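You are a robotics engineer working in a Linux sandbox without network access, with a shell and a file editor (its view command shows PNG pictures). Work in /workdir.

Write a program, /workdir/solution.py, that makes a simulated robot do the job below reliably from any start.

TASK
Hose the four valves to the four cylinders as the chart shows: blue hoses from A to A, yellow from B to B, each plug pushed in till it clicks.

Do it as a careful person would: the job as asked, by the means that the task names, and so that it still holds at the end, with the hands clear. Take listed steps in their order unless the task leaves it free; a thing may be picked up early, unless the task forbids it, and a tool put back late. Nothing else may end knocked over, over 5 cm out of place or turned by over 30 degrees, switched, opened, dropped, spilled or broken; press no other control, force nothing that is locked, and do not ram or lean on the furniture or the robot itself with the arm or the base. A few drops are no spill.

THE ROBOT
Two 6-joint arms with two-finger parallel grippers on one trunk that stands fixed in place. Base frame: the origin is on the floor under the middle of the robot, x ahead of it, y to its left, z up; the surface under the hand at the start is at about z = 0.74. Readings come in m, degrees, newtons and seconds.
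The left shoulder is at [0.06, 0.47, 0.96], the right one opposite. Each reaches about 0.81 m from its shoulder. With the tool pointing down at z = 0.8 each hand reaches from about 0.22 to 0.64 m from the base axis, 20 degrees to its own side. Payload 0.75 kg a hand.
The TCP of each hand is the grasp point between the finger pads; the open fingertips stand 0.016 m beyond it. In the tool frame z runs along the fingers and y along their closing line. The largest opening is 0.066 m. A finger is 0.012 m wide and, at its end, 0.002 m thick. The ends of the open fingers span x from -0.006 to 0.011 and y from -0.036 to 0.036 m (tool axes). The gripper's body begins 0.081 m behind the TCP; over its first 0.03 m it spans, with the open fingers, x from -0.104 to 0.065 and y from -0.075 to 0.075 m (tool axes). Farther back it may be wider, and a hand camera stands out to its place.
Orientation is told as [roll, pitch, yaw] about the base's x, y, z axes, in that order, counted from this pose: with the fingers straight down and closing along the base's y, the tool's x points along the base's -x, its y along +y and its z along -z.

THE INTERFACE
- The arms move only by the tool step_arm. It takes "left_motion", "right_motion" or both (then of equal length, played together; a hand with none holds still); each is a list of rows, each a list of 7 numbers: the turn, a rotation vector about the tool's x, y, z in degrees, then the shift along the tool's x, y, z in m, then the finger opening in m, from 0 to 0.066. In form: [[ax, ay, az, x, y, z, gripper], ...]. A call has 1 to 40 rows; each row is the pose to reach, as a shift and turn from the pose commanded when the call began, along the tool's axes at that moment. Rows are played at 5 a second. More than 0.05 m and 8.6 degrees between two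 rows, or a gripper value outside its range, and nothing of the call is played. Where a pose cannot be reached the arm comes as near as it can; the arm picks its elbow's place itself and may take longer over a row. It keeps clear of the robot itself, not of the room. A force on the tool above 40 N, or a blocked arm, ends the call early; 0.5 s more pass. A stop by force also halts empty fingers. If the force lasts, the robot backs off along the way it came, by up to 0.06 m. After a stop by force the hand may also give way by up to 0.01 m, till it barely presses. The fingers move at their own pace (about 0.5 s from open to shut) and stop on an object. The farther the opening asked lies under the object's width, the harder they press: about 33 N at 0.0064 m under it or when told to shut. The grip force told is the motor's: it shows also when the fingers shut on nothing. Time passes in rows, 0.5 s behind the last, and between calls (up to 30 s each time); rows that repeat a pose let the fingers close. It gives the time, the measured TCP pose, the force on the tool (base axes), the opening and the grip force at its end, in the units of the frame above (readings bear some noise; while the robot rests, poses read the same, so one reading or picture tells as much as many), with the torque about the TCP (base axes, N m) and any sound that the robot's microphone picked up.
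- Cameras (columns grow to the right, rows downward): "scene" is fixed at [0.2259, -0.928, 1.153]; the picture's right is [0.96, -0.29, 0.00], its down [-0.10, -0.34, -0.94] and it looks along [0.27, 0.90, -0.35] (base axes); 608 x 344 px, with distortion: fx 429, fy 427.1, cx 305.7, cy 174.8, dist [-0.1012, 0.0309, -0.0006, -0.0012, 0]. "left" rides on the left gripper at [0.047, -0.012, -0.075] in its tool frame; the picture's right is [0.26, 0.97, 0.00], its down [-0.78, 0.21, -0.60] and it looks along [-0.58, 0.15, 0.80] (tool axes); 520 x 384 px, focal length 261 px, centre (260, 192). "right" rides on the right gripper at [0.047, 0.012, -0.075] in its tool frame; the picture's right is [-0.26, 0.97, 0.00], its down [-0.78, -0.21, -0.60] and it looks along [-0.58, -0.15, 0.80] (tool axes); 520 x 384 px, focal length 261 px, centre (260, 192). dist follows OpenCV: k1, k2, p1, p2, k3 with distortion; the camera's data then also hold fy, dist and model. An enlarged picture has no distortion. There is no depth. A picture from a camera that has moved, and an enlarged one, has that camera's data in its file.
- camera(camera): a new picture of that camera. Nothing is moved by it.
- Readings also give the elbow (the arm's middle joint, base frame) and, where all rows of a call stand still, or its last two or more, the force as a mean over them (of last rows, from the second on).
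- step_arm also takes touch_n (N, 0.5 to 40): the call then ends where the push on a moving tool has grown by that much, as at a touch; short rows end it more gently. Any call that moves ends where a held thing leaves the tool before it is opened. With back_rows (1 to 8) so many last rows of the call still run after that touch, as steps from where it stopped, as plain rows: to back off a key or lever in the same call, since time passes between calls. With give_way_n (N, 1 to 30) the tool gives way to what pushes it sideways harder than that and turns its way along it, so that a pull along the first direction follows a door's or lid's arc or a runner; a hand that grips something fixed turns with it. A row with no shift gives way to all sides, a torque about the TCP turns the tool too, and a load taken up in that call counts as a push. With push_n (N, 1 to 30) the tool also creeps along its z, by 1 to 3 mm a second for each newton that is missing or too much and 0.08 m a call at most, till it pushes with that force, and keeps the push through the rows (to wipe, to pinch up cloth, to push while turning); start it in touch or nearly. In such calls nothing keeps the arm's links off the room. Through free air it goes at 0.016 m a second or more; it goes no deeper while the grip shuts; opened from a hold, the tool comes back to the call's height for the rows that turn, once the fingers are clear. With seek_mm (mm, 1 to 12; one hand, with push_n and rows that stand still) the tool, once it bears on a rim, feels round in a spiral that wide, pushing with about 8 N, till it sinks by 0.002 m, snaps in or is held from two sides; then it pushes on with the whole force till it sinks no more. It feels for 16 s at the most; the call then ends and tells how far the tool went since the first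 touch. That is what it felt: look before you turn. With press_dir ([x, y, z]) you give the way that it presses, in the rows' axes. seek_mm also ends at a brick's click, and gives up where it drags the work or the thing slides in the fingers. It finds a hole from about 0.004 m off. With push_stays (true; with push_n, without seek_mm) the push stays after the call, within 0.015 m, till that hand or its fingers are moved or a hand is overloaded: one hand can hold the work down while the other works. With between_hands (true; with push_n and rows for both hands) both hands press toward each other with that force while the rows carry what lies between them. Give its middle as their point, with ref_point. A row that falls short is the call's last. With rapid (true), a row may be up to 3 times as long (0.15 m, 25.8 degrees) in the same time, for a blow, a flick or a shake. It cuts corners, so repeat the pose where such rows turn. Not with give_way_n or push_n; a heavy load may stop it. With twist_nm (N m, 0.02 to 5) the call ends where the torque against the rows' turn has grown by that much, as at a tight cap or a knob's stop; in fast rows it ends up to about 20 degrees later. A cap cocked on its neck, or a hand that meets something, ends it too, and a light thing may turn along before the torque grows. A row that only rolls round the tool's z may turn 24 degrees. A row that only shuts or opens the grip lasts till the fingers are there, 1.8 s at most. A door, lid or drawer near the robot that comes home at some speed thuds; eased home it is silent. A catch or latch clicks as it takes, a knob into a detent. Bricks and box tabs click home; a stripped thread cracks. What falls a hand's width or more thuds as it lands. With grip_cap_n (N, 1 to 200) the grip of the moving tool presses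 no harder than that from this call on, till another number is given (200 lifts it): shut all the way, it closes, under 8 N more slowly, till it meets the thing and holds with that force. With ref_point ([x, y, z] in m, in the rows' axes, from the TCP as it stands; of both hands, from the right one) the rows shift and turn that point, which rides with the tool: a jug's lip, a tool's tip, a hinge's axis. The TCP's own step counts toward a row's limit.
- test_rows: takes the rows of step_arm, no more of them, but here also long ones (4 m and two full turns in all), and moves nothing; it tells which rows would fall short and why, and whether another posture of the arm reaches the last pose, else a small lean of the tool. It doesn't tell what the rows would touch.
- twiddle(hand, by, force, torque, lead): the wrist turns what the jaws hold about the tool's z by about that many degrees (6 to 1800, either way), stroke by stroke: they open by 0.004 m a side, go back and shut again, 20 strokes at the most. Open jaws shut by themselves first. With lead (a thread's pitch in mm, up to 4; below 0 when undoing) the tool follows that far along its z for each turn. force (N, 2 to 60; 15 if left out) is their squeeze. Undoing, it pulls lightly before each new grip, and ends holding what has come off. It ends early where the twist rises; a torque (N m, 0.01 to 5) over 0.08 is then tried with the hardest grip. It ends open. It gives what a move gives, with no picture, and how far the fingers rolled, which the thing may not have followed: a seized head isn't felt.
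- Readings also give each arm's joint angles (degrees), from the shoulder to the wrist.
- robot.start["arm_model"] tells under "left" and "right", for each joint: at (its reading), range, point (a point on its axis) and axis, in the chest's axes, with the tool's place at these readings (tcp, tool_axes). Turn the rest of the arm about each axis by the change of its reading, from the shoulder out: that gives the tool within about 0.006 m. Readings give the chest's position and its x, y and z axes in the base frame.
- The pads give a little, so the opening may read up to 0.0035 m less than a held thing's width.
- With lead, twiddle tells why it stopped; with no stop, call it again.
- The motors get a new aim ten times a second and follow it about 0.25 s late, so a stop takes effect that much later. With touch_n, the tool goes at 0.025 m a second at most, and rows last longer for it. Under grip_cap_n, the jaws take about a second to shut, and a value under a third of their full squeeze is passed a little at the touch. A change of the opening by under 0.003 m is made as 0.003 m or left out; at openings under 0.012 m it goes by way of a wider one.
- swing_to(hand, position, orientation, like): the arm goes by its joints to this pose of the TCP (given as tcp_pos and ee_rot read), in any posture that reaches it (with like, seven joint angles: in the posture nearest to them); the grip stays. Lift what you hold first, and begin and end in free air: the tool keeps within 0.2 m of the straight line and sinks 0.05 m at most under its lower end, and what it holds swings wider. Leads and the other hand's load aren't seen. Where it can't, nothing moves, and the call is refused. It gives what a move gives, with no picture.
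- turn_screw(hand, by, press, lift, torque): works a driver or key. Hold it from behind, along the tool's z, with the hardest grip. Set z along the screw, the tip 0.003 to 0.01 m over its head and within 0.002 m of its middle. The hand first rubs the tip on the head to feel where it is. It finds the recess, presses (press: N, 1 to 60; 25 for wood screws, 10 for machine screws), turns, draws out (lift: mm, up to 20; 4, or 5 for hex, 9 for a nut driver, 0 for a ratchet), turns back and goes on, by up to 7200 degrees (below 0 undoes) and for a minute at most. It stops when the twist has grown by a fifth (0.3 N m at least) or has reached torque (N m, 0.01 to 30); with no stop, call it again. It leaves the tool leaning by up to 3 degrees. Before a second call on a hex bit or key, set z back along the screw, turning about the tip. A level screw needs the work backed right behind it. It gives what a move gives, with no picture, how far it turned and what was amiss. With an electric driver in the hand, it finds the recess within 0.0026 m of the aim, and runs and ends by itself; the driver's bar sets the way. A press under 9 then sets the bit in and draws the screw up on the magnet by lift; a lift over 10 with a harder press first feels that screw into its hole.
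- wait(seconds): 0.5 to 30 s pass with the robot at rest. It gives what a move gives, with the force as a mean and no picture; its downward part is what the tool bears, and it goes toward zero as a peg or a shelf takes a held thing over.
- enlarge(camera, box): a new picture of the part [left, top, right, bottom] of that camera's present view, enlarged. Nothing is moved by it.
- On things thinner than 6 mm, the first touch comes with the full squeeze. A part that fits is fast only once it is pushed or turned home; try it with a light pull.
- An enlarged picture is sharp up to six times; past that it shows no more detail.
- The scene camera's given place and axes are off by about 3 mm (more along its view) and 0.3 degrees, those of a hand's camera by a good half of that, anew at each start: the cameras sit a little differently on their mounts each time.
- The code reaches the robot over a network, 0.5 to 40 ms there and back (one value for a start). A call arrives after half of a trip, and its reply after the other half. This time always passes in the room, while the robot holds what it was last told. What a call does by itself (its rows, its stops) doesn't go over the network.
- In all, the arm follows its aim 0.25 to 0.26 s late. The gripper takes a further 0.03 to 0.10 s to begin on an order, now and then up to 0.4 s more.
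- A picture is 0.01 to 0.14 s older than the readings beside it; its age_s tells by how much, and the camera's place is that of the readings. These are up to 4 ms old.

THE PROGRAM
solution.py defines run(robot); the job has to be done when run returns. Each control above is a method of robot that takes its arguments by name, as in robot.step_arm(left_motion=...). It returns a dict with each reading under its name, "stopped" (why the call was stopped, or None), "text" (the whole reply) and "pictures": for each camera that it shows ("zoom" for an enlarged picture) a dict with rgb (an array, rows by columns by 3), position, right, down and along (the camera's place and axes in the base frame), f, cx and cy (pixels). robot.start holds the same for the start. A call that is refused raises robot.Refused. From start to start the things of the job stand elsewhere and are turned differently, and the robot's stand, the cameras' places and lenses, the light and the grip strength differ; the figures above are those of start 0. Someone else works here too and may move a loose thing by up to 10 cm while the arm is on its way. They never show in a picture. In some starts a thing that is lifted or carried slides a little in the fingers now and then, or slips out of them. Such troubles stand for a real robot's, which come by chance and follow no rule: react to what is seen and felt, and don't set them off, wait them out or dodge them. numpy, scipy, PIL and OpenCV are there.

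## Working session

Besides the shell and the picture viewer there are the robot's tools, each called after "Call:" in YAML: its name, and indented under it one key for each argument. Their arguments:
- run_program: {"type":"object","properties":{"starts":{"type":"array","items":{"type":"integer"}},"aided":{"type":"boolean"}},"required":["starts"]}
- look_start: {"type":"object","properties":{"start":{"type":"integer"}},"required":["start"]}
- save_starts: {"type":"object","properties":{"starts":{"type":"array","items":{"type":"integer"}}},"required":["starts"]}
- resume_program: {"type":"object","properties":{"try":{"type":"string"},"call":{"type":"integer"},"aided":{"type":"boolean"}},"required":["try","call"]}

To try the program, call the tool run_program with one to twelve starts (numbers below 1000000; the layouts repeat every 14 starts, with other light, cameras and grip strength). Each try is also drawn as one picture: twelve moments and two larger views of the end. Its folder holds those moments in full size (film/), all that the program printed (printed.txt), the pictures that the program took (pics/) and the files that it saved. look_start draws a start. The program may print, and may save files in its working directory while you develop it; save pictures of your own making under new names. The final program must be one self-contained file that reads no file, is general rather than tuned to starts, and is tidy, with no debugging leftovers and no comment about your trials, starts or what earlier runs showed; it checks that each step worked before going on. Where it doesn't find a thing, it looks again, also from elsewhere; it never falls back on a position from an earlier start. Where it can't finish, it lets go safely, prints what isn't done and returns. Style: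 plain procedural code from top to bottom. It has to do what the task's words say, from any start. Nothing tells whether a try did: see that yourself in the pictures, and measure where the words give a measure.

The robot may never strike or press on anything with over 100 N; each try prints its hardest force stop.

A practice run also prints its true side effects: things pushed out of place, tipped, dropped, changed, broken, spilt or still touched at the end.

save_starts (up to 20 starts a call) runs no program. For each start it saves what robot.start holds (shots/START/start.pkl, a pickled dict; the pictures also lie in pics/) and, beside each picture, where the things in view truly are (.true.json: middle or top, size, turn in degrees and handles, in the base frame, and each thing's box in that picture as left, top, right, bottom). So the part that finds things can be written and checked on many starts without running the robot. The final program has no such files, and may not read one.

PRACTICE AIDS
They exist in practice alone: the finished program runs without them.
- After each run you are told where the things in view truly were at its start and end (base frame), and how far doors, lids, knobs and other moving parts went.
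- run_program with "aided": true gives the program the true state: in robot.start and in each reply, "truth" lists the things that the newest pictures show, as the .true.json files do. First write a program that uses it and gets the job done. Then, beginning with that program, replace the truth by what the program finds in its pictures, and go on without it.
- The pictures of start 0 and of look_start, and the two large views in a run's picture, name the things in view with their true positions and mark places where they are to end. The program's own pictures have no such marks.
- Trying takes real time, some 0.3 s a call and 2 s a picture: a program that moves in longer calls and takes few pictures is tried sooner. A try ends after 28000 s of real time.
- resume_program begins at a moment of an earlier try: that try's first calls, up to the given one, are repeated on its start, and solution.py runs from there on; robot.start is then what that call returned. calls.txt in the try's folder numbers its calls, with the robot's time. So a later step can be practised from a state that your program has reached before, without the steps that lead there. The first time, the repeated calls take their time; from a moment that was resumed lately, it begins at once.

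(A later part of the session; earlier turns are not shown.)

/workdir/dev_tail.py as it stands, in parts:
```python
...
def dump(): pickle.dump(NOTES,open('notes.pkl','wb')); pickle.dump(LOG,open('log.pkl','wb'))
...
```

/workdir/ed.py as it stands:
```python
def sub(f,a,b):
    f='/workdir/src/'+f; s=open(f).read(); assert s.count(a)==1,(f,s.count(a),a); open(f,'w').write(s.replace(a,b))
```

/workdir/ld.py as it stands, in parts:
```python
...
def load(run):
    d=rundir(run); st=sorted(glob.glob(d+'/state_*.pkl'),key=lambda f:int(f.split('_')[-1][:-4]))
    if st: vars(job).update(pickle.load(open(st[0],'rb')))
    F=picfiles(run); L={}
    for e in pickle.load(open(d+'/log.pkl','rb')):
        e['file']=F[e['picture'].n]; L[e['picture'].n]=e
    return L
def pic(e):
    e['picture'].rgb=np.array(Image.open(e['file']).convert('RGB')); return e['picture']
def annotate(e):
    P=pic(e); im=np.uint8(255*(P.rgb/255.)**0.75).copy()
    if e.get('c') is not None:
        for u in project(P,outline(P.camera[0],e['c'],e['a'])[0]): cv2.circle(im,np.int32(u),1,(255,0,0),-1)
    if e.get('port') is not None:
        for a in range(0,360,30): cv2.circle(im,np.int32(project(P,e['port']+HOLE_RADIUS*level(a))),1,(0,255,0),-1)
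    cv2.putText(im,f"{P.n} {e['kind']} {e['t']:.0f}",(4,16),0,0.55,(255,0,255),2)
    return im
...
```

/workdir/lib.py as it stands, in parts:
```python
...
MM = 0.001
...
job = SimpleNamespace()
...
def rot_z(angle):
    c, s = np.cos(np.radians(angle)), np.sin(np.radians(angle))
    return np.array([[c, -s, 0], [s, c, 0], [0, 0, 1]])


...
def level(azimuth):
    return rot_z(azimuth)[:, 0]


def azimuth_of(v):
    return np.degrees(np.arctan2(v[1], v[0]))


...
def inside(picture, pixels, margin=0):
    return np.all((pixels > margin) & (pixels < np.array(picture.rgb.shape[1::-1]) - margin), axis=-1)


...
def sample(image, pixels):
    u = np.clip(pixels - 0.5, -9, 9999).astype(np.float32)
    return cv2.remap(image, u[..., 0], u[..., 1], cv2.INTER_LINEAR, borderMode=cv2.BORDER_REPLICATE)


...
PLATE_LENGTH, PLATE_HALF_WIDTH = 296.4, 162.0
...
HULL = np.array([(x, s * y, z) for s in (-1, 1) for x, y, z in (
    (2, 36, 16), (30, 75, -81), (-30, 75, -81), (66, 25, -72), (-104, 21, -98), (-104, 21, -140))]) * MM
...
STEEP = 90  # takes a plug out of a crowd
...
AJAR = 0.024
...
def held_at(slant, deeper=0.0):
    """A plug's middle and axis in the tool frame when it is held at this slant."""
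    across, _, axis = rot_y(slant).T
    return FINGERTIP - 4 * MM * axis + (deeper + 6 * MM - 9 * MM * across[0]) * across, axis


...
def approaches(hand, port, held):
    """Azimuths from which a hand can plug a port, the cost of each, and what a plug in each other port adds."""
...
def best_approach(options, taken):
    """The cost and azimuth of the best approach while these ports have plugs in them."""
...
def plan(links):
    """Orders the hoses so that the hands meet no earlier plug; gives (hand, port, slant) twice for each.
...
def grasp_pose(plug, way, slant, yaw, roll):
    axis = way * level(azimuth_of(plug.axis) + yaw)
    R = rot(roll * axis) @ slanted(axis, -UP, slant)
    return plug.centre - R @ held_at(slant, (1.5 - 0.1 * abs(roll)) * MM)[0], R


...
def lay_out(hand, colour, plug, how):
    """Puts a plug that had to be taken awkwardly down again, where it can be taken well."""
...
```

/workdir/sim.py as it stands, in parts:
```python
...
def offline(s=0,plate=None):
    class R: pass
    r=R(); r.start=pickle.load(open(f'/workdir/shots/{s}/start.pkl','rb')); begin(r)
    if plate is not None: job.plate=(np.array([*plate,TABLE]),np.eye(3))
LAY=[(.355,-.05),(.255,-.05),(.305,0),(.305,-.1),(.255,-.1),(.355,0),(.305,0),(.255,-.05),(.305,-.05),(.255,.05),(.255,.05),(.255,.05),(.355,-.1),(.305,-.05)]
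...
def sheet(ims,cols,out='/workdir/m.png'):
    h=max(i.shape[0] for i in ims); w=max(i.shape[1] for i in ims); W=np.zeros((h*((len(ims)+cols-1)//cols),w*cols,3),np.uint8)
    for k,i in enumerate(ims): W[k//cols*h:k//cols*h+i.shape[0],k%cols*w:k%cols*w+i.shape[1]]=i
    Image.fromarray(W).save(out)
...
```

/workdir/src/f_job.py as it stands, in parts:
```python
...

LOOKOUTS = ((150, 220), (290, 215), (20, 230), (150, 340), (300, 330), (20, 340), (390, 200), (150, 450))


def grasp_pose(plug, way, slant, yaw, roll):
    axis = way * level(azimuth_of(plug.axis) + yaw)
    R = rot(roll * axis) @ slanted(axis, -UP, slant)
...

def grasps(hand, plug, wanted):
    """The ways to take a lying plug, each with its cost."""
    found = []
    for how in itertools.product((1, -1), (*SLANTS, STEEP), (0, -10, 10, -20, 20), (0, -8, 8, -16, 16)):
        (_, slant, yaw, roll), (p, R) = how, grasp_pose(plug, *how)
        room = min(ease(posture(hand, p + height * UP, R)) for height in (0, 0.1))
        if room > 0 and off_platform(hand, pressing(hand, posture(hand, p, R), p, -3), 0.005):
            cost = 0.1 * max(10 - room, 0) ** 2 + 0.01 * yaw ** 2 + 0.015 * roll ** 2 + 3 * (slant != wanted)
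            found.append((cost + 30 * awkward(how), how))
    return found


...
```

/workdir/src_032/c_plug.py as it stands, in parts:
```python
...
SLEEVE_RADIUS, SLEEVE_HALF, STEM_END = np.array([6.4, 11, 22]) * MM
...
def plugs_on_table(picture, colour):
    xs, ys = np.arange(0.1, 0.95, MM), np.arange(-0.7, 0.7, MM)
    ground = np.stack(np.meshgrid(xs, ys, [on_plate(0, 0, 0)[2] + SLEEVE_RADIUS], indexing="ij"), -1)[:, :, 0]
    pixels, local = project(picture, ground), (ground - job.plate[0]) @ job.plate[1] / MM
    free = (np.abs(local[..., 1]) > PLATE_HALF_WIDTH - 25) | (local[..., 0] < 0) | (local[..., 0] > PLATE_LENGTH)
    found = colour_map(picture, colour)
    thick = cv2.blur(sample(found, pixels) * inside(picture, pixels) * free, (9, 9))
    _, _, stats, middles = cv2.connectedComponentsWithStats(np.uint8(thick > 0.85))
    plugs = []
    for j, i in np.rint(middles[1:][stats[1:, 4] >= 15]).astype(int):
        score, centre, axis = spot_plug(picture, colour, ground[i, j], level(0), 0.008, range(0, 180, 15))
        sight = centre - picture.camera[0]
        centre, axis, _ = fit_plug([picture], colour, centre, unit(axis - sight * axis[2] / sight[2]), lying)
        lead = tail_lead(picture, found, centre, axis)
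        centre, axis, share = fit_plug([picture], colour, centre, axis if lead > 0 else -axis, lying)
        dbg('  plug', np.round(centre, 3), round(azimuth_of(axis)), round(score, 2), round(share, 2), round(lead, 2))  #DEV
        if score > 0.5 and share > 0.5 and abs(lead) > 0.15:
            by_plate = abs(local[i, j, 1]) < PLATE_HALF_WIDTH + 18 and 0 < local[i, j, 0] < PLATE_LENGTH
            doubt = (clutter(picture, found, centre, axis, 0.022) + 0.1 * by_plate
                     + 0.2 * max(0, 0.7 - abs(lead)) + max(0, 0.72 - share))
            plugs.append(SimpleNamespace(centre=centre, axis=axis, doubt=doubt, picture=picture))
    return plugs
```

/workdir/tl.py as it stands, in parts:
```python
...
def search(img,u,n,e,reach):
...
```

```bash
cd /workdir && f() { awk -v a=$2 -v b=$3 '$2>a && $2<b' runs/034_start$1/dev.log | grep -v "upright\|hole\|held [lr]\|TEXT" | cut -c1-140; echo; }; f 104 715 880 | grep -v "  off\|push\| try "; f 106 735 775; f 110 490 535; f 103 670 705 | grep -v "  off\|push\| try "
```

```text
460 718.9 HOSE (('left', ('cylinder', 2, 'B'), 48), ('right', ('valve', 3, 'B'), 48))
462 723.3   plug [ 0.409 -0.242  0.747] -149 0.39 0.31 0.33
462 723.3   plug [ 0.437 -0.235  0.747] -146 0.52 0.54 0.81
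462 723.3   plug [ 0.461 -0.216  0.747] 30 0.78 0.99 -1.0
462 723.3   plug [ 0.468 -0.236  0.747] 7 0.82 0.99 1.0
465 734.8 pick right (1, 48, 0, 0) 0.9 0.72 [-0.3  1.2 -0.7] [ 0.991   0.1322 -0.021 ]
467 737.9 at plug [4.9 2.2 7.9]
468 739.2 SETBACK the fingers don't get down to the plug
474 752.8   plug [ 0.439 -0.227  0.747] -141 0.4 0.59 0.99
474 752.8   plug [ 0.461 -0.206  0.747] 35 0.81 0.96 -1.0
474 752.8   plug [ 0.47  -0.235  0.747] 0 0.93 0.94 1.0
476 756.4 pick right (1, 48, 10, 8) 0.92 0.81 [ 0.3 -0.6  0.4] [0.8391 0.5406 0.061 ]
478 759.5 at plug [1.4 4.5 4.5]
479 760.8 SETBACK the fingers don't get down to the plug
485 775.2   plug [ 0.441 -0.228  0.747] -140 0.46 0.57 0.82
485 775.2   plug [ 0.461 -0.205  0.747] 40 0.79 0.89 -1.0
485 775.2   plug [ 0.475 -0.233  0.747] 2 0.94 0.93 1.0
487 780.9 pick right (-1, 90, 0, 0) 0.88 0.85 [-0.6 -0.4  0.2] [0.795  0.6055 0.0355]
489 784.0 at plug [-0.2 -0.4  0.1]
490 785.3 closed right 0.0114 ('slant -92', array([-13.5,   0. ,   8.7]))
491 786.8 lay out [ 0.5235 -0.2662  0.7553] -22.704468013875207
497 796.8   plug [ 0.469 -0.253  0.747] 144 0.36 0.42 -0.04
497 796.8   plug [ 0.481 -0.251  0.747] 152 0.37 0.47 0.0
497 796.8   plug [ 0.505 -0.27   0.747] -30 0.8 0.94 1.0
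499 805.7 pick right (1, 48, 0, 0) 0.87 0.82 [ 0.2 -0.2 -0.5] [ 0.8626 -0.5055 -0.0204]
501 808.8 at plug [ 4.1  2.9 12.2]
502 810.1 SETBACK the fingers don't get down to the plug
508 822.4   plug [ 0.353 -0.25   0.746] -159 0.74 0.92 1.0
508 822.4   plug [ 0.374 -0.261  0.747] -127 0.83 0.99 1.0
509 828.7 SETBACK stopped in row 24 (right hand): the force on the tool passed its limit at 40 N (the readings are from after the stop); the
516 839.8   plug [ 0.353 -0.249  0.746] -159 0.74 0.92 1.0
516 839.8   plug [ 0.373 -0.261  0.747] -127 0.82 0.97 1.0
518 845.0 pick right (1, 48, 0, 0) 0.88 0.8 [-1.8 -0.9 -1.3] [-0.9285 -0.3668 -0.0586]
520 847.9 at plug [ 0.1 -1.5  7.9]
521 850.1 SETBACK the fingers don't get down to the plug
527 861.5   plug [ 0.353 -0.25   0.746] -161 0.79 0.84 1.0
527 861.5   plug [ 0.376 -0.266  0.747] -123 0.84 0.94 1.0
527 861.5   plug [ 0.39  -0.237  0.747] -136 0.41 0.43 0.29
529 868.0 pick right (1, 90, 0, 0) 0.88 0.85 [-1.  -0.9 -1.9] [-0.4943 -0.8688  0.0291]
531 871.0 at plug [ 1.  -0.7  2.6]
532 872.4 closed right 0.011 ('slant 92', array([-1.2,  0. , -0. ]))
533 873.9 lay out [ 0.375  -0.3238  0.7531] -89.63959205619395

474 743.9 try 0 [0.5 1.1 3.9] [-0.2  0.4 -1.3] [-0.3  0.5 -5.6] [-7. -4. 12.]
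475 745.0 push 14 [ 0.1  0.8 -7. ] [-12.  -7.  24.] [-0.  -0.2 -0.1 -0.6  0.   0.8] 
476 746.1 push 20 [ 0.8  0.7 -7.4] [-14.  -9.  27.] [-0.1 -0.  -0.2  0.2  0.2 -0. ] 
477 747.2 push 25 [ 0.7  0.9 -7.9] [-9. -5. 32.] [-0.1  0.  -0.1  0.4  0.1 -0.4] 
478 748.7 SETBACK stopped in row 3 (left hand): the force on the tool passed its limit at 40 N (the readings are from after the stop); the c
486 757.8 plug_in left ('cylinder', 0, 'B') 0.6715486174797864 -65 ('slant 0', array([0., 0., 0.]))
490 767.2 closed left 0.011 ('slant 48', array([2.1, 0. , 0.8]))
492 768.4 push 14 [ 0.4  0.8 -6.4] [-9. -6. 19.] [-0.1 -0.2  0.2  0.9 -0.  -0.7] 
493 769.5 push 20 [ 0.3  1.  -6.5] [-2. -1. 27.] [-0.1 -0.2  0.1  0.6  0.  -0.4] 
494 770.6 push 25 [ 0.2  1.  -6.5] [-7. -5. 31.] [-0.2 -0.2  0.1  0.7  0.1 -0.4] 
495 771.7 push 30 [ -2.3   0.8 -13.6] [-9. -7. 31.] [-0.3  0.4 -0.   0.4  0.4 -0.5] snap
497 773.5 SEAT ('cylinder', 0, 'B') snap [ 0.9  0.5 10.9] True

311 495.4 plug_in right ('cylinder', 1, 'B') 1.0804122130377378 70 ('slant 46', array([-0.6,  0.1,  0.3]))
318 505.2 try 0 [ 0.6 -0.8  2.9] [-0.7 -0.2 -1.4] [-0.3 -0.4 -5.2] [-1. -0. 11.]
319 506.4 push 14 [-0.  -0.2 -6.7] [-7.  6. 20.] [-0.1 -0.2 -0.   0.2  0.2  0.3] 
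320 507.7 push 20 [-0.2 -0.4 -7.6] [-1. -1. 24.] [-0.2 -0.1  0.3  1.1  0.1 -0.5] 
321 509.0 push 25 [-0.2 -0.3 -7.8] [-0. -0. 28.] [-0.2 -0.1  0.1  0.9  0.2 -0.6] 
322 510.2 push 30 [-0.3 -0.1 -8.1] [-4.  4. 31.] [-0.2 -0.1  0.2  0.9  0.1 -0.2] 
323 511.3 push 34 [ -6.3  -0.4 -21.6] [-7.  3. 34.] [-0.5  0.9  0.2  0.1  0.5 -0.1] snap
324 511.9 SETBACK stopped in row 1 (right hand): the force on the tool passed its limit at 47 N (the readings are from after the stop); the 
329 519.1 plug_in right ('cylinder', 1, 'B') 1.6009086237541785 70 ('slant 0', array([0., 0., 0.]))
333 528.9 closed right 0.0115 ('slant 48', array([ 2.3,  0. , -1.2]))
335 530.9 push 14 [  1.3  -0.4 -10.1] [ 2. -3. 17.] [-0.1  0.7 -1.1 -0.4  0.8  0.5] snap
337 532.2 SEAT ('cylinder', 1, 'B') snap [ 0.3  0.1 12.3] True

423 671.2 HOSE (('left', ('cylinder', 0, 'B'), 48), ('right', ('valve', 1, 'B'), 48))
425 676.6   plug [ 0.415 -0.246  0.747] 21 0.45 0.38 -0.63
425 676.6   plug [ 0.447 -0.225  0.747] 25 0.34 0.4 -0.01
425 676.6   plug [ 0.46  -0.196  0.747] 54 0.77 0.88 -1.0
425 676.6   plug [ 0.477 -0.217  0.747] 24 0.81 0.99 -1.0
427 680.7 pick right (1, 48, 0, 0) 0.91 0.72 [-0.8 -0.  -0.8] [ 0.5999  0.8    -0.0117]
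429 683.8 at plug [2.8 3.3 5. ]
430 685.5 SETBACK the fingers don't get down to the plug
436 700.3   plug [ 0.428 -0.238  0.747] -130 0.38 0.46 0.77
436 700.3   plug [ 0.434 -0.235  0.747] 34 0.3 0.35 -0.0
436 700.3   plug [ 0.462 -0.194  0.747] 58 0.74 0.89 -1.0
436 700.3   plug [ 0.484 -0.221  0.747] 18 0.83 0.96 -1.0
```

```bash
cd /workdir && python3 - <<'EOF'
from ld import *
ims=[]
for run in ('034_start104','034_start109','034_start103'):
    L=load(run); S=[e for e in L.values() if e['kind']=='survey' and e['colour']=='yellow']
    print(run,[(e['picture'].n,round(e['t'])) for e in S])
    seen=[];
    last=-99
    for e in S:
        if e['t']-last>45 and len(seen)<4: seen.append(e)
        if seen and seen[-1] is e: last=e['t']
    for e in seen:
        im=annotate(e); ims.append(im[40:330,40:480])
    ims+= [ims[-1]*0]*(4-len(seen))
sheet(ims,4)
offline(0,LAY[0])
for slant in (48,52,56):
  for roll in (0,16):
    p,R=grasp_pose(SimpleNamespace(centre=np.array([0,0,0.0064]),axis=level(0)),1,slant,0,roll)
    print(slant,roll,((p+HULL@R.T)*1000).round()[[0,4,5,10,11]].tolist())
EOF
```

```text
034_start104 [(282, 430), (285, 439), (303, 470), (353, 553), (412, 644), (462, 723), (474, 753), (485, 775), (497, 797), (508, 822), (516, 840), (527, 862), (539, 886)]
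034_start109 [(268, 418), (271, 427), (331, 523), (383, 608), (496, 764), (507, 786), (515, 808), (527, 836), (538, 860), (550, 886), (605, 973), (616, 997), (627, 1021), (635, 1043), (647, 1068), (658, 1092), (670, 1117), (677, 1139), (689, 1164), (699, 1188), (709, 1212), (716, 1234), (728, 1259), (738, 1283), (749, 1309), (756, 1331)]
034_start103 [(258, 404), (261, 415), (317, 506), (372, 593), (425, 677), (436, 700)]
48 0 [[0.0, 36.0, 2.0], [-155.0, 21.0, 15.0], [-183.0, 21.0, 47.0], [-155.0, -21.0, 15.0], [-183.0, -21.0, 47.0]]
48 16 [[0.0, 35.0, 13.0], [-155.0, 17.0, 22.0], [-183.0, 9.0, 52.0], [-155.0, -23.0, 11.0], [-183.0, -32.0, 41.0]]
52 0 [[0.0, 36.0, 1.0], [-154.0, 21.0, 26.0], [-180.0, 21.0, 59.0], [-154.0, -21.0, 26.0], [-180.0, -21.0, 59.0]]
52 16 [[0.0, 36.0, 13.0], [-154.0, 14.0, 33.0], [-180.0, 5.0, 64.0], [-154.0, -26.0, 21.0], [-180.0, -35.0, 53.0]]
56 0 [[-0.0, 36.0, 1.0], [-152.0, 21.0, 36.0], [-175.0, 21.0, 71.0], [-152.0, -21.0, 36.0], [-175.0, -21.0, 71.0]]
56 16 [[-0.0, 36.0, 13.0], [-152.0, 11.0, 43.0], [-175.0, 2.0, 76.0], [-152.0, -29.0, 31.0], [-175.0, -38.0, 64.0]]
```

View /workdir/m.png

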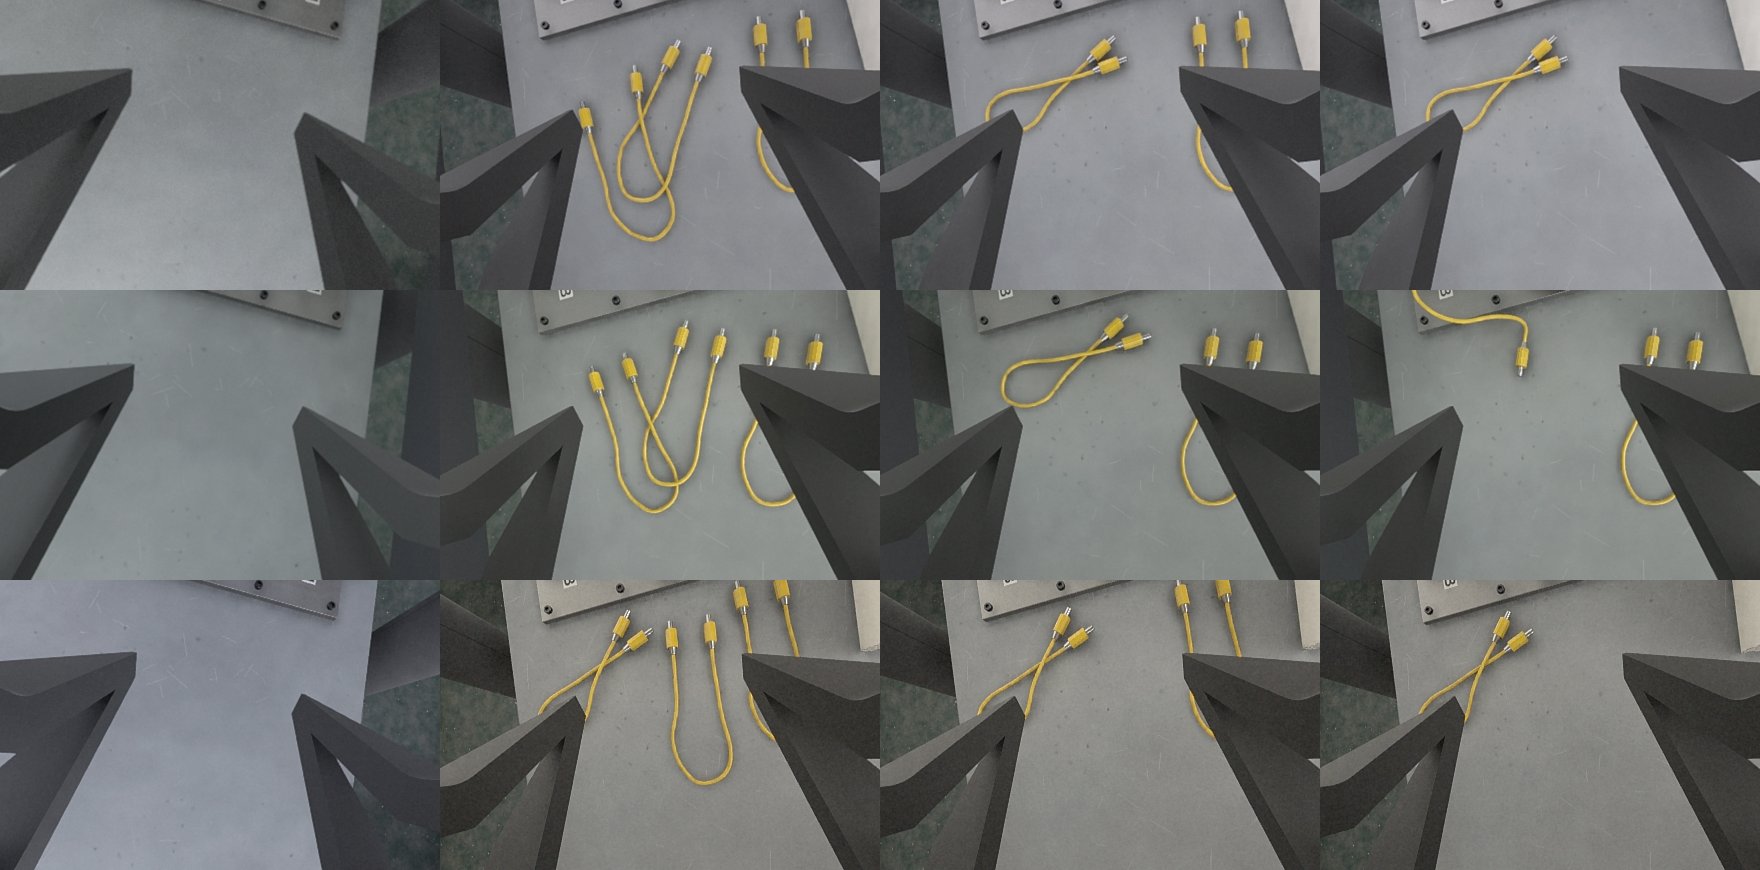

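```bash
cd /workdir
python3 - <<'EOF'
import glob,re,numpy as np,json
from sim import *
V=[]
for d in sorted(glob.glob('runs/029*')+glob.glob('runs/03[24]*')):
    cur=None
    for l in open(d+'/dev.log'):
        w=l.split()
        if w[2]=='hangs': cur=[]; V.append((d[5:],w[0],cur))
        if w[2]=='off': cur.append(float(re.findall(r'[-\d.]+',l.split('off')[1])[0]))
a=np.array([v[2][1] for v in V if len(v[2])>1]); print(len(a),np.percentile(a,[0,1,5,25,50,75,90,95,99,100]))
for v in V:
    if len(v[2])>1 and v[2][1]>3.5: print(v[0][4:],v[1],v[2][1:],end='; ')
print()
links=[(("valve",v,l),("cylinder",c,l)) for v,c in enumerate((1,0,3,2)) for l in 'AB']
for lay in (0,1,2,3,4,5,8,9,12):
    offline(0,LAY[lay]); P=plan(links); taken=set(); out=[]
    for ends in P:
        for hand,port,sl in ends:
            out.append([min(999,best_approach(approaches(hand,port,held_at(s)),taken)[0]) for s in (48,54,58,62)]); taken.add(port)
    out=np.array(out); print(lay,[(int((out[:,k]>20).sum()),int((out[:,k]>100).sum()),int((out[:,k]>400).sum())) for k in range(4)])
for s in (0,1,2):
    T=json.load(open(glob.glob(f'shots/{s}/pics/*scene*.true.json')[0]))
    T=T if isinstance(T,list) else T.get('things',T)
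    print([{k:v for k,v in t.items() if k!='box'} for t in T if 'chart' in str(t.get('name')) or 'plate' in str(t.get('name'))])
EOF
```

```text
305 [-4.7   -1.496 -0.58   0.2    0.8    1.4    2.86   4.96  16.544 21.9  ]
start73 123 [3.7, 0.3]; start76 154 [15.0, 15.5, 15.5, 12.8, 12.9]; start82 68 [5.5, -3.0, 0.5, -3.1, 2.6]; start82 93 [15.2, 16.1, 17.9, 16.1, 15.1]; start82 394 [4.8, -1.3]; start82 422 [7.2, 8.2, 9.0, 8.5, 8.7]; start80 67 [3.9, -1.9]; start81 385 [9.5, 9.4, 9.3, 8.1]; start81 411 [13.9, 16.3, 19.0, 17.6, 17.7]; start89 123 [3.8, -0.6]; start95 124 [5.7, 1.2]; start95 396 [7.3, 8.5, 7.2, 6.9, -12.7]; start95 421 [20.2, 22.2, 20.6, 19.4]; start96 181 [4.5, 1.4]; start104 552 [16.6, 20.6, 19.7]; start104 574 [10.1, 14.7, 14.9, 15.5, 15.3]; start109 399 [4.5, 5.6, 4.0, 4.8, 0.8]; start109 424 [21.9, 24.3, 23.9]; start109 471 [6.1, 7.5, 7.4, 5.5, 3.8]; start113 147 [4.7, -0.6]; start113 176 [21.8, 22.9, 19.8, 19.6, 18.2]; start113 205 [5.0, -4.6, 4.5, -0.5]; start113 431 [6.3, -2.7, 4.2, -1.6]; 
0 [(0, 0, 0), (0, 0, 0), (1, 0, 0), (2, 0, 0)]
1 [(0, 0, 0), (1, 0, 0), (1, 0, 0), (0, 0, 0)]
2 [(0, 0, 0), (0, 0, 0), (2, 0, 0), (2, 0, 0)]
3 [(0, 0, 0), (0, 0, 0), (0, 0, 0), (0, 0, 0)]
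4 [(0, 0, 0), (2, 0, 0), (2, 0, 0), (3, 0, 0)]
5 [(0, 0, 0), (0, 0, 0), (2, 0, 0), (2, 0, 0)]
8 [(0, 0, 0), (0, 0, 0), (0, 0, 0), (1, 0, 0)]
9 [(0, 0, 0), (1, 0, 0), (1, 0, 0), (0, 0, 0)]
12 [(1, 1, 1), (1, 0, 0), (2, 0, 0), (2, 0, 0)]
[]
[]
[]
```

```bash
cd /workdir && python3 - <<'EOF'
from ed import sub
# --- neighbours
sub('c_plug.py','''    plugs = []
    for j, i in np.rint''','''    plugs, rods = [], []
    for j, i in np.rint''')
sub('c_plug.py','''        if score > 0.5 and share > 0.5 and abs(lead) > 0.15:
            by_plate''','''        if score > 0.55 and share > 0.5:
            rods.append(centre + np.outer(np.linspace(-0.014, 0.014, 9), axis))
        if score > 0.55 and share > 0.5 and abs(lead) > 0.15:
            by_plate''')
sub('c_plug.py','''doubt=doubt, picture=picture))
    return plugs''','''doubt=doubt, picture=picture))
    for plug in plugs:
        plug.neighbours = [rod for rod in rods if np.linalg.norm(rod.mean(0) - plug.centre) > 0.008]
    return plugs''')
sub('f_job.py','''(390, 200), (150, 450))

''','''(390, 200), (150, 450))
FINGER_EDGES = np.array([(2.5 + x * (5.5 + 0.25 * back), y * (AJAR / 2 / MM + outer * (3 + 0.43 * back)), 16 - back)
                         for x, y, outer, back in itertools.product((-1, 1), (-1, 1), (0, 1), range(0, 60, 4))]) * MM

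''')
sub('f_job.py','''def grasps(hand, plug, wanted):''','''def off_plate(p, R):
    """Whether a half-open gripper near the table keeps clear of the plate and of all that stands on it."""
    points = np.r_[FINGER_EDGES, HULL[HULL[:, 2] < 0]]
    x, y, z = ((p + points @ R.T - job.plate[0]) @ job.plate[1] / MM).T
    beyond = np.maximum.reduce([np.abs(y) - PLATE_HALF_WIDTH, -x, x - PLATE_LENGTH])
    return not np.any((beyond < -4) & (z < 95) | (beyond < 10) & (z < 20) & (points[:, 2] < -0.05))


def overlap(p, R, plug):
    """By how many mm the half-open fingers would come down on a lying plug's neighbours."""
    offsets = (p + FINGER_EDGES @ R.T)[:, None] - np.reshape(plug.neighbours, (-1, 3))
    offsets[..., 2] = np.maximum(offsets[..., 2], 0)
    return max(SLEEVE_RADIUS / MM + 2 - np.linalg.norm(offsets, axis=2).min(initial=1) / MM, 0)


def grasps(hand, plug, wanted):''')
EOF
./mk.sh tail.py && cat > t_ov.py <<'EOF'
from ld import *
import re,lib
R=[]
for d in sorted(glob.glob('runs/029*')+glob.glob('runs/03[24]*')):
    offline(0); L=load(d); lines=open(d+'/dev.log').read().split('\n'); last=None
    for n,e in sorted(L.items()):
        if e['kind']=='survey': last=e
        if e['kind']=='pick':
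            k=[i for i,l in enumerate(lines) if l.startswith(f'{n} ') and ' pick ' in l][0]
            how=eval(re.search(r'\(.*?\)',lines[k])[0]); m=re.search(r'at plug \[(.*)\]',lines[k+1])
            err=np.linalg.norm(np.array(m[1].split(),float)) if m else (99 if 'force' in lines[k+1] else -1)
            job.plate=last['plate']; P=plugs_on_table(pic(last),last['colour'])
            if not P: print('none',d,n); continue
            pl=min(P,key=lambda q:np.linalg.norm(q.centre-e['c'])); p,Rr=grasp_pose(pl,*how)
            R.append((d[5:],n,how,err,overlap(p,Rr,pl),off_plate(p,Rr),pl.doubt,'closed' in lines[k+2] ))
pickle.dump(R,open('ov.pkl','wb'))
print(len(R))
for r in R:
    if r[4]>0 or r[3]>5 or not r[5]: print(r[0],r[1],r[2],'err %.1f ov %.1f plate %s doubt %.2f'%r[3:7])
EOF
timeout 560 python3 t_ov.py
```

```text
none runs/032_start101 223
323
029_start73 110 (1, 48, 0, 8) err 3.3 ov 0.0 plate False doubt 0.00
029_start73 219 (1, 48, 0, 0) err 11.7 ov 0.0 plate True doubt 0.17
029_start73 336 (1, 48, 0, 0) err 2.1 ov 0.0 plate False doubt 0.00
029_start75 449 (1, 48, -10, -8) err 7.2 ov 6.5 plate False doubt 0.11
029_start75 460 (1, 48, 0, 8) err 6.0 ov 6.5 plate True doubt 0.09
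029_start75 471 (1, 90, 0, 0) err 1.4 ov 0.0 plate False doubt 0.00
029_start76 542 (1, 56, 0, 0) err -1.0 ov 4.5 plate False doubt 0.18
029_start76 550 (1, 48, 10, 8) err 10.9 ov 6.7 plate True doubt 0.21
029_start76 562 (1, 48, 0, -8) err 7.1 ov 7.4 plate True doubt 0.19
029_start76 573 (-1, 90, 0, 0) err 0.3 ov 1.2 plate True doubt 0.07
029_start76 585 (1, 48, 0, 0) err 1.1 ov 6.7 plate False doubt 0.08
032_start101 107 (1, 48, 0, 8) err 2.5 ov 0.0 plate False doubt 0.00
032_start101 331 (1, 48, 0, 0) err 1.5 ov 0.0 plate False doubt 0.00
032_start80 328 (1, 48, 0, 0) err 1.0 ov 6.4 plate True doubt 0.02
032_start81 372 (1, 48, -10, -8) err 1.3 ov 5.0 plate False doubt 0.09
032_start87 161 (1, 48, 0, 8) err 4.2 ov 0.0 plate False doubt 0.00
032_start87 321 (1, 48, 0, 0) err 1.7 ov 0.0 plate False doubt 0.00
032_start88 56 (1, 48, 0, 0) err 1.9 ov 0.3 plate True doubt 0.00
032_start89 471 (1, 48, 0, 8) err 8.2 ov 7.1 plate True doubt 0.11
032_start89 483 (1, 48, -10, -8) err 5.1 ov 6.9 plate False doubt 0.04
032_start90 396 (1, 48, 10, 8) err 2.2 ov 2.7 plate True doubt 0.02
032_start95 383 (1, 48, -10, 0) err 2.0 ov 3.5 plate False doubt 0.20
034_start103 427 (1, 48, 0, 0) err 6.6 ov 6.9 plate True doubt 0.11
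034_start103 439 (1, 48, -10, 0) err 0.8 ov 4.6 plate False doubt 0.01
034_start104 465 (1, 48, 0, 0) err 9.6 ov 8.1 plate True doubt 0.28
034_start104 476 (1, 48, 10, 8) err 6.5 ov 6.6 plate True doubt 0.05
034_start104 499 (1, 48, 0, 0) err 13.2 ov 0.0 plate True doubt 0.24
034_start104 518 (1, 48, 0, 0) err 8.0 ov 6.7 plate False doubt 0.27
034_start104 529 (1, 90, 0, 0) err 2.9 ov 5.5 plate True doubt 0.12
034_start104 541 (1, 48, 0, 0) err 0.7 ov 0.0 plate False doubt 0.00
034_start109 386 (1, 48, -10, -8) err 1.3 ov 3.0 plate False doubt 0.16
034_start109 498 (1, 48, 10, 8) err 99.0 ov 0.0 plate False doubt 0.00
034_start109 509 (1, 48, 0, 0) err -1.0 ov 0.0 plate False doubt 0.11
034_start109 529 (1, 48, 0, 0) err 13.3 ov 0.0 plate False doubt 0.00
034_start109 607 (1, 48, 0, 0) err 14.1 ov 0.0 plate False doubt 0.00
034_start109 618 (1, 90, 0, 0) err 99.0 ov 0.0 plate False doubt 0.11
034_start109 629 (1, 48, 0, 0) err -1.0 ov 0.0 plate False doubt 0.12
034_start109 649 (1, 48, 0, 0) err 12.5 ov 0.0 plate False doubt 0.00
034_start109 660 (1, 90, 0, 0) err 29.1 ov 0.0 plate False doubt 0.12
034_start109 672 (1, 48, 0, 0) err -1.0 ov 0.0 plate False doubt 0.12
034_start109 691 (1, 48, 0, 0) err 13.6 ov 0.0 plate False doubt 0.00
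034_start109 701 (1, 90, 0, 0) err 99.0 ov 0.0 plate False doubt 0.12
034_start109 711 (1, 48, 0, 0) err -1.0 ov 0.0 plate False doubt 0.12
034_start109 730 (1, 48, 0, 0) err 14.8 ov 0.0 plate False doubt 0.00
034_start109 740 (1, 90, 0, 0) err 31.7 ov 0.0 plate False doubt 0.12
034_start109 751 (1, 48, 0, 0) err -1.0 ov 0.0 plate False doubt 0.13
```

```bash
cd /workdir && cp src_032/c_plug.py src/c_plug.py && python3 - <<'EOF'
from ed import sub
sub('c_plug.py','''    thick = cv2.blur(sample(found, pixels) * inside(picture, pixels) * free, (9, 9))
    _, _, stats, middles = cv2.connectedComponentsWithStats(np.uint8(thick > 0.85))
''','''    thick = cv2.blur(sample(found, pixels) * inside(picture, pixels) * free, (9, 9)) > 0.85
    _, _, stats, middles = cv2.connectedComponentsWithStats(np.uint8(thick))
''')
sub('c_plug.py','''            plugs.append(SimpleNamespace(centre=centre, axis=axis, doubt=doubt, picture=picture))
''','''            along, across, _ = np.abs((ground[thick] - centre) @ rot_z(azimuth_of(axis))).T
            neighbours = ground[thick][((along > 0.014) | (across > 0.007)) & (np.hypot(along, across) < 0.045)]
            plugs.append(SimpleNamespace(centre=centre, axis=axis, doubt=doubt, neighbours=neighbours, picture=picture))
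''')
sub('f_job.py','''    return not np.any((beyond < -4) & (z < 95) | (beyond < 10) & (z < 20) & (points[:, 2] < -0.05))
''','''    return np.all(z > np.select([beyond < -25, beyond < -6, (beyond < 8) & (points[:, 2] < -0.05)], [95, 45, 18], -99))
''')
sub('f_job.py','''    offsets = (p + FINGER_EDGES @ R.T)[:, None] - np.reshape(plug.neighbours, (-1, 3))
    offsets[..., 2] = np.maximum(offsets[..., 2], 0)
    return max(SLEEVE_RADIUS / MM + 2 - np''','''    offsets = (p + FINGER_EDGES @ R.T)[:, None] - plug.neighbours
    offsets[..., 2] = np.maximum(offsets[..., 2] - 2 * MM, 0)
    return max(6 - np''')
EOF
./mk.sh tail.py && sed -i 's/if r\[4\]>0 or r\[3\]>5 or not r\[5\]:/if (r[4]>0 or r[3]>5 or not r[5]) and not (r[0][-3:]=="109" and r[1]>620):/' t_ov.py && time timeout 570 python3 t_ov.py
```

```text
324
029_start73 219 (1, 48, 0, 0) err 11.7 ov 2.6 plate True doubt 0.17
029_start73 234 (1, 48, 0, 0) err 4.1 ov 5.7 plate True doubt 0.32
029_start73 336 (1, 48, 0, 0) err 2.1 ov 0.0 plate False doubt 0.00
029_start75 449 (1, 48, -10, -8) err 7.2 ov 5.7 plate True doubt 0.11
029_start75 460 (1, 48, 0, 8) err 6.0 ov 5.7 plate True doubt 0.09
029_start75 471 (1, 90, 0, 0) err 1.4 ov 0.0 plate False doubt 0.00
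029_start76 542 (1, 56, 0, 0) err -1.0 ov 0.8 plate False doubt 0.18
029_start76 550 (1, 48, 10, 8) err 10.9 ov 5.5 plate True doubt 0.21
029_start76 562 (1, 48, 0, -8) err 7.1 ov 5.8 plate True doubt 0.19
029_start76 573 (-1, 90, 0, 0) err 0.3 ov 3.0 plate True doubt 0.07
029_start76 585 (1, 48, 0, 0) err 1.1 ov 0.9 plate False doubt 0.08
032_start101 223 (1, 48, 0, 0) err 5.3 ov 2.3 plate True doubt 0.22
032_start101 331 (1, 48, 0, 0) err 1.5 ov 0.0 plate False doubt 0.00
032_start81 372 (1, 48, -10, -8) err 1.3 ov 2.0 plate True doubt 0.09
032_start89 471 (1, 48, 0, 8) err 8.2 ov 4.7 plate True doubt 0.11
032_start89 483 (1, 48, -10, -8) err 5.1 ov 5.5 plate True doubt 0.04
032_start90 396 (1, 48, 10, 8) err 2.2 ov 0.2 plate True doubt 0.02
032_start95 383 (1, 48, -10, 0) err 2.0 ov 3.7 plate True doubt 0.20
034_start103 427 (1, 48, 0, 0) err 6.6 ov 5.4 plate True doubt 0.11
034_start103 439 (1, 48, -10, 0) err 0.8 ov 4.7 plate True doubt 0.01
034_start104 465 (1, 48, 0, 0) err 9.6 ov 5.7 plate True doubt 0.28
034_start104 476 (1, 48, 10, 8) err 6.5 ov 5.6 plate True doubt 0.05
034_start104 487 (-1, 90, 0, 0) err 0.5 ov 0.5 plate True doubt 0.02
034_start104 499 (1, 48, 0, 0) err 13.2 ov 5.7 plate True doubt 0.24
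034_start104 518 (1, 48, 0, 0) err 8.0 ov 5.9 plate True doubt 0.27
034_start104 529 (1, 90, 0, 0) err 2.9 ov 1.0 plate True doubt 0.12
034_start109 386 (1, 48, -10, -8) err 1.3 ov 0.6 plate True doubt 0.16
034_start109 498 (1, 48, 10, 8) err 99.0 ov 0.0 plate False doubt 0.00
034_start109 509 (1, 48, 0, 0) err -1.0 ov 0.0 plate False doubt 0.11
034_start109 529 (1, 48, 0, 0) err 13.3 ov 0.0 plate False doubt 0.00
034_start109 607 (1, 48, 0, 0) err 14.1 ov 0.0 plate False doubt 0.00
034_start109 618 (1, 90, 0, 0) err 99.0 ov 0.0 plate False doubt 0.11
real	5m19.451s
user	5m18.147s
sys	0m2.692s
```

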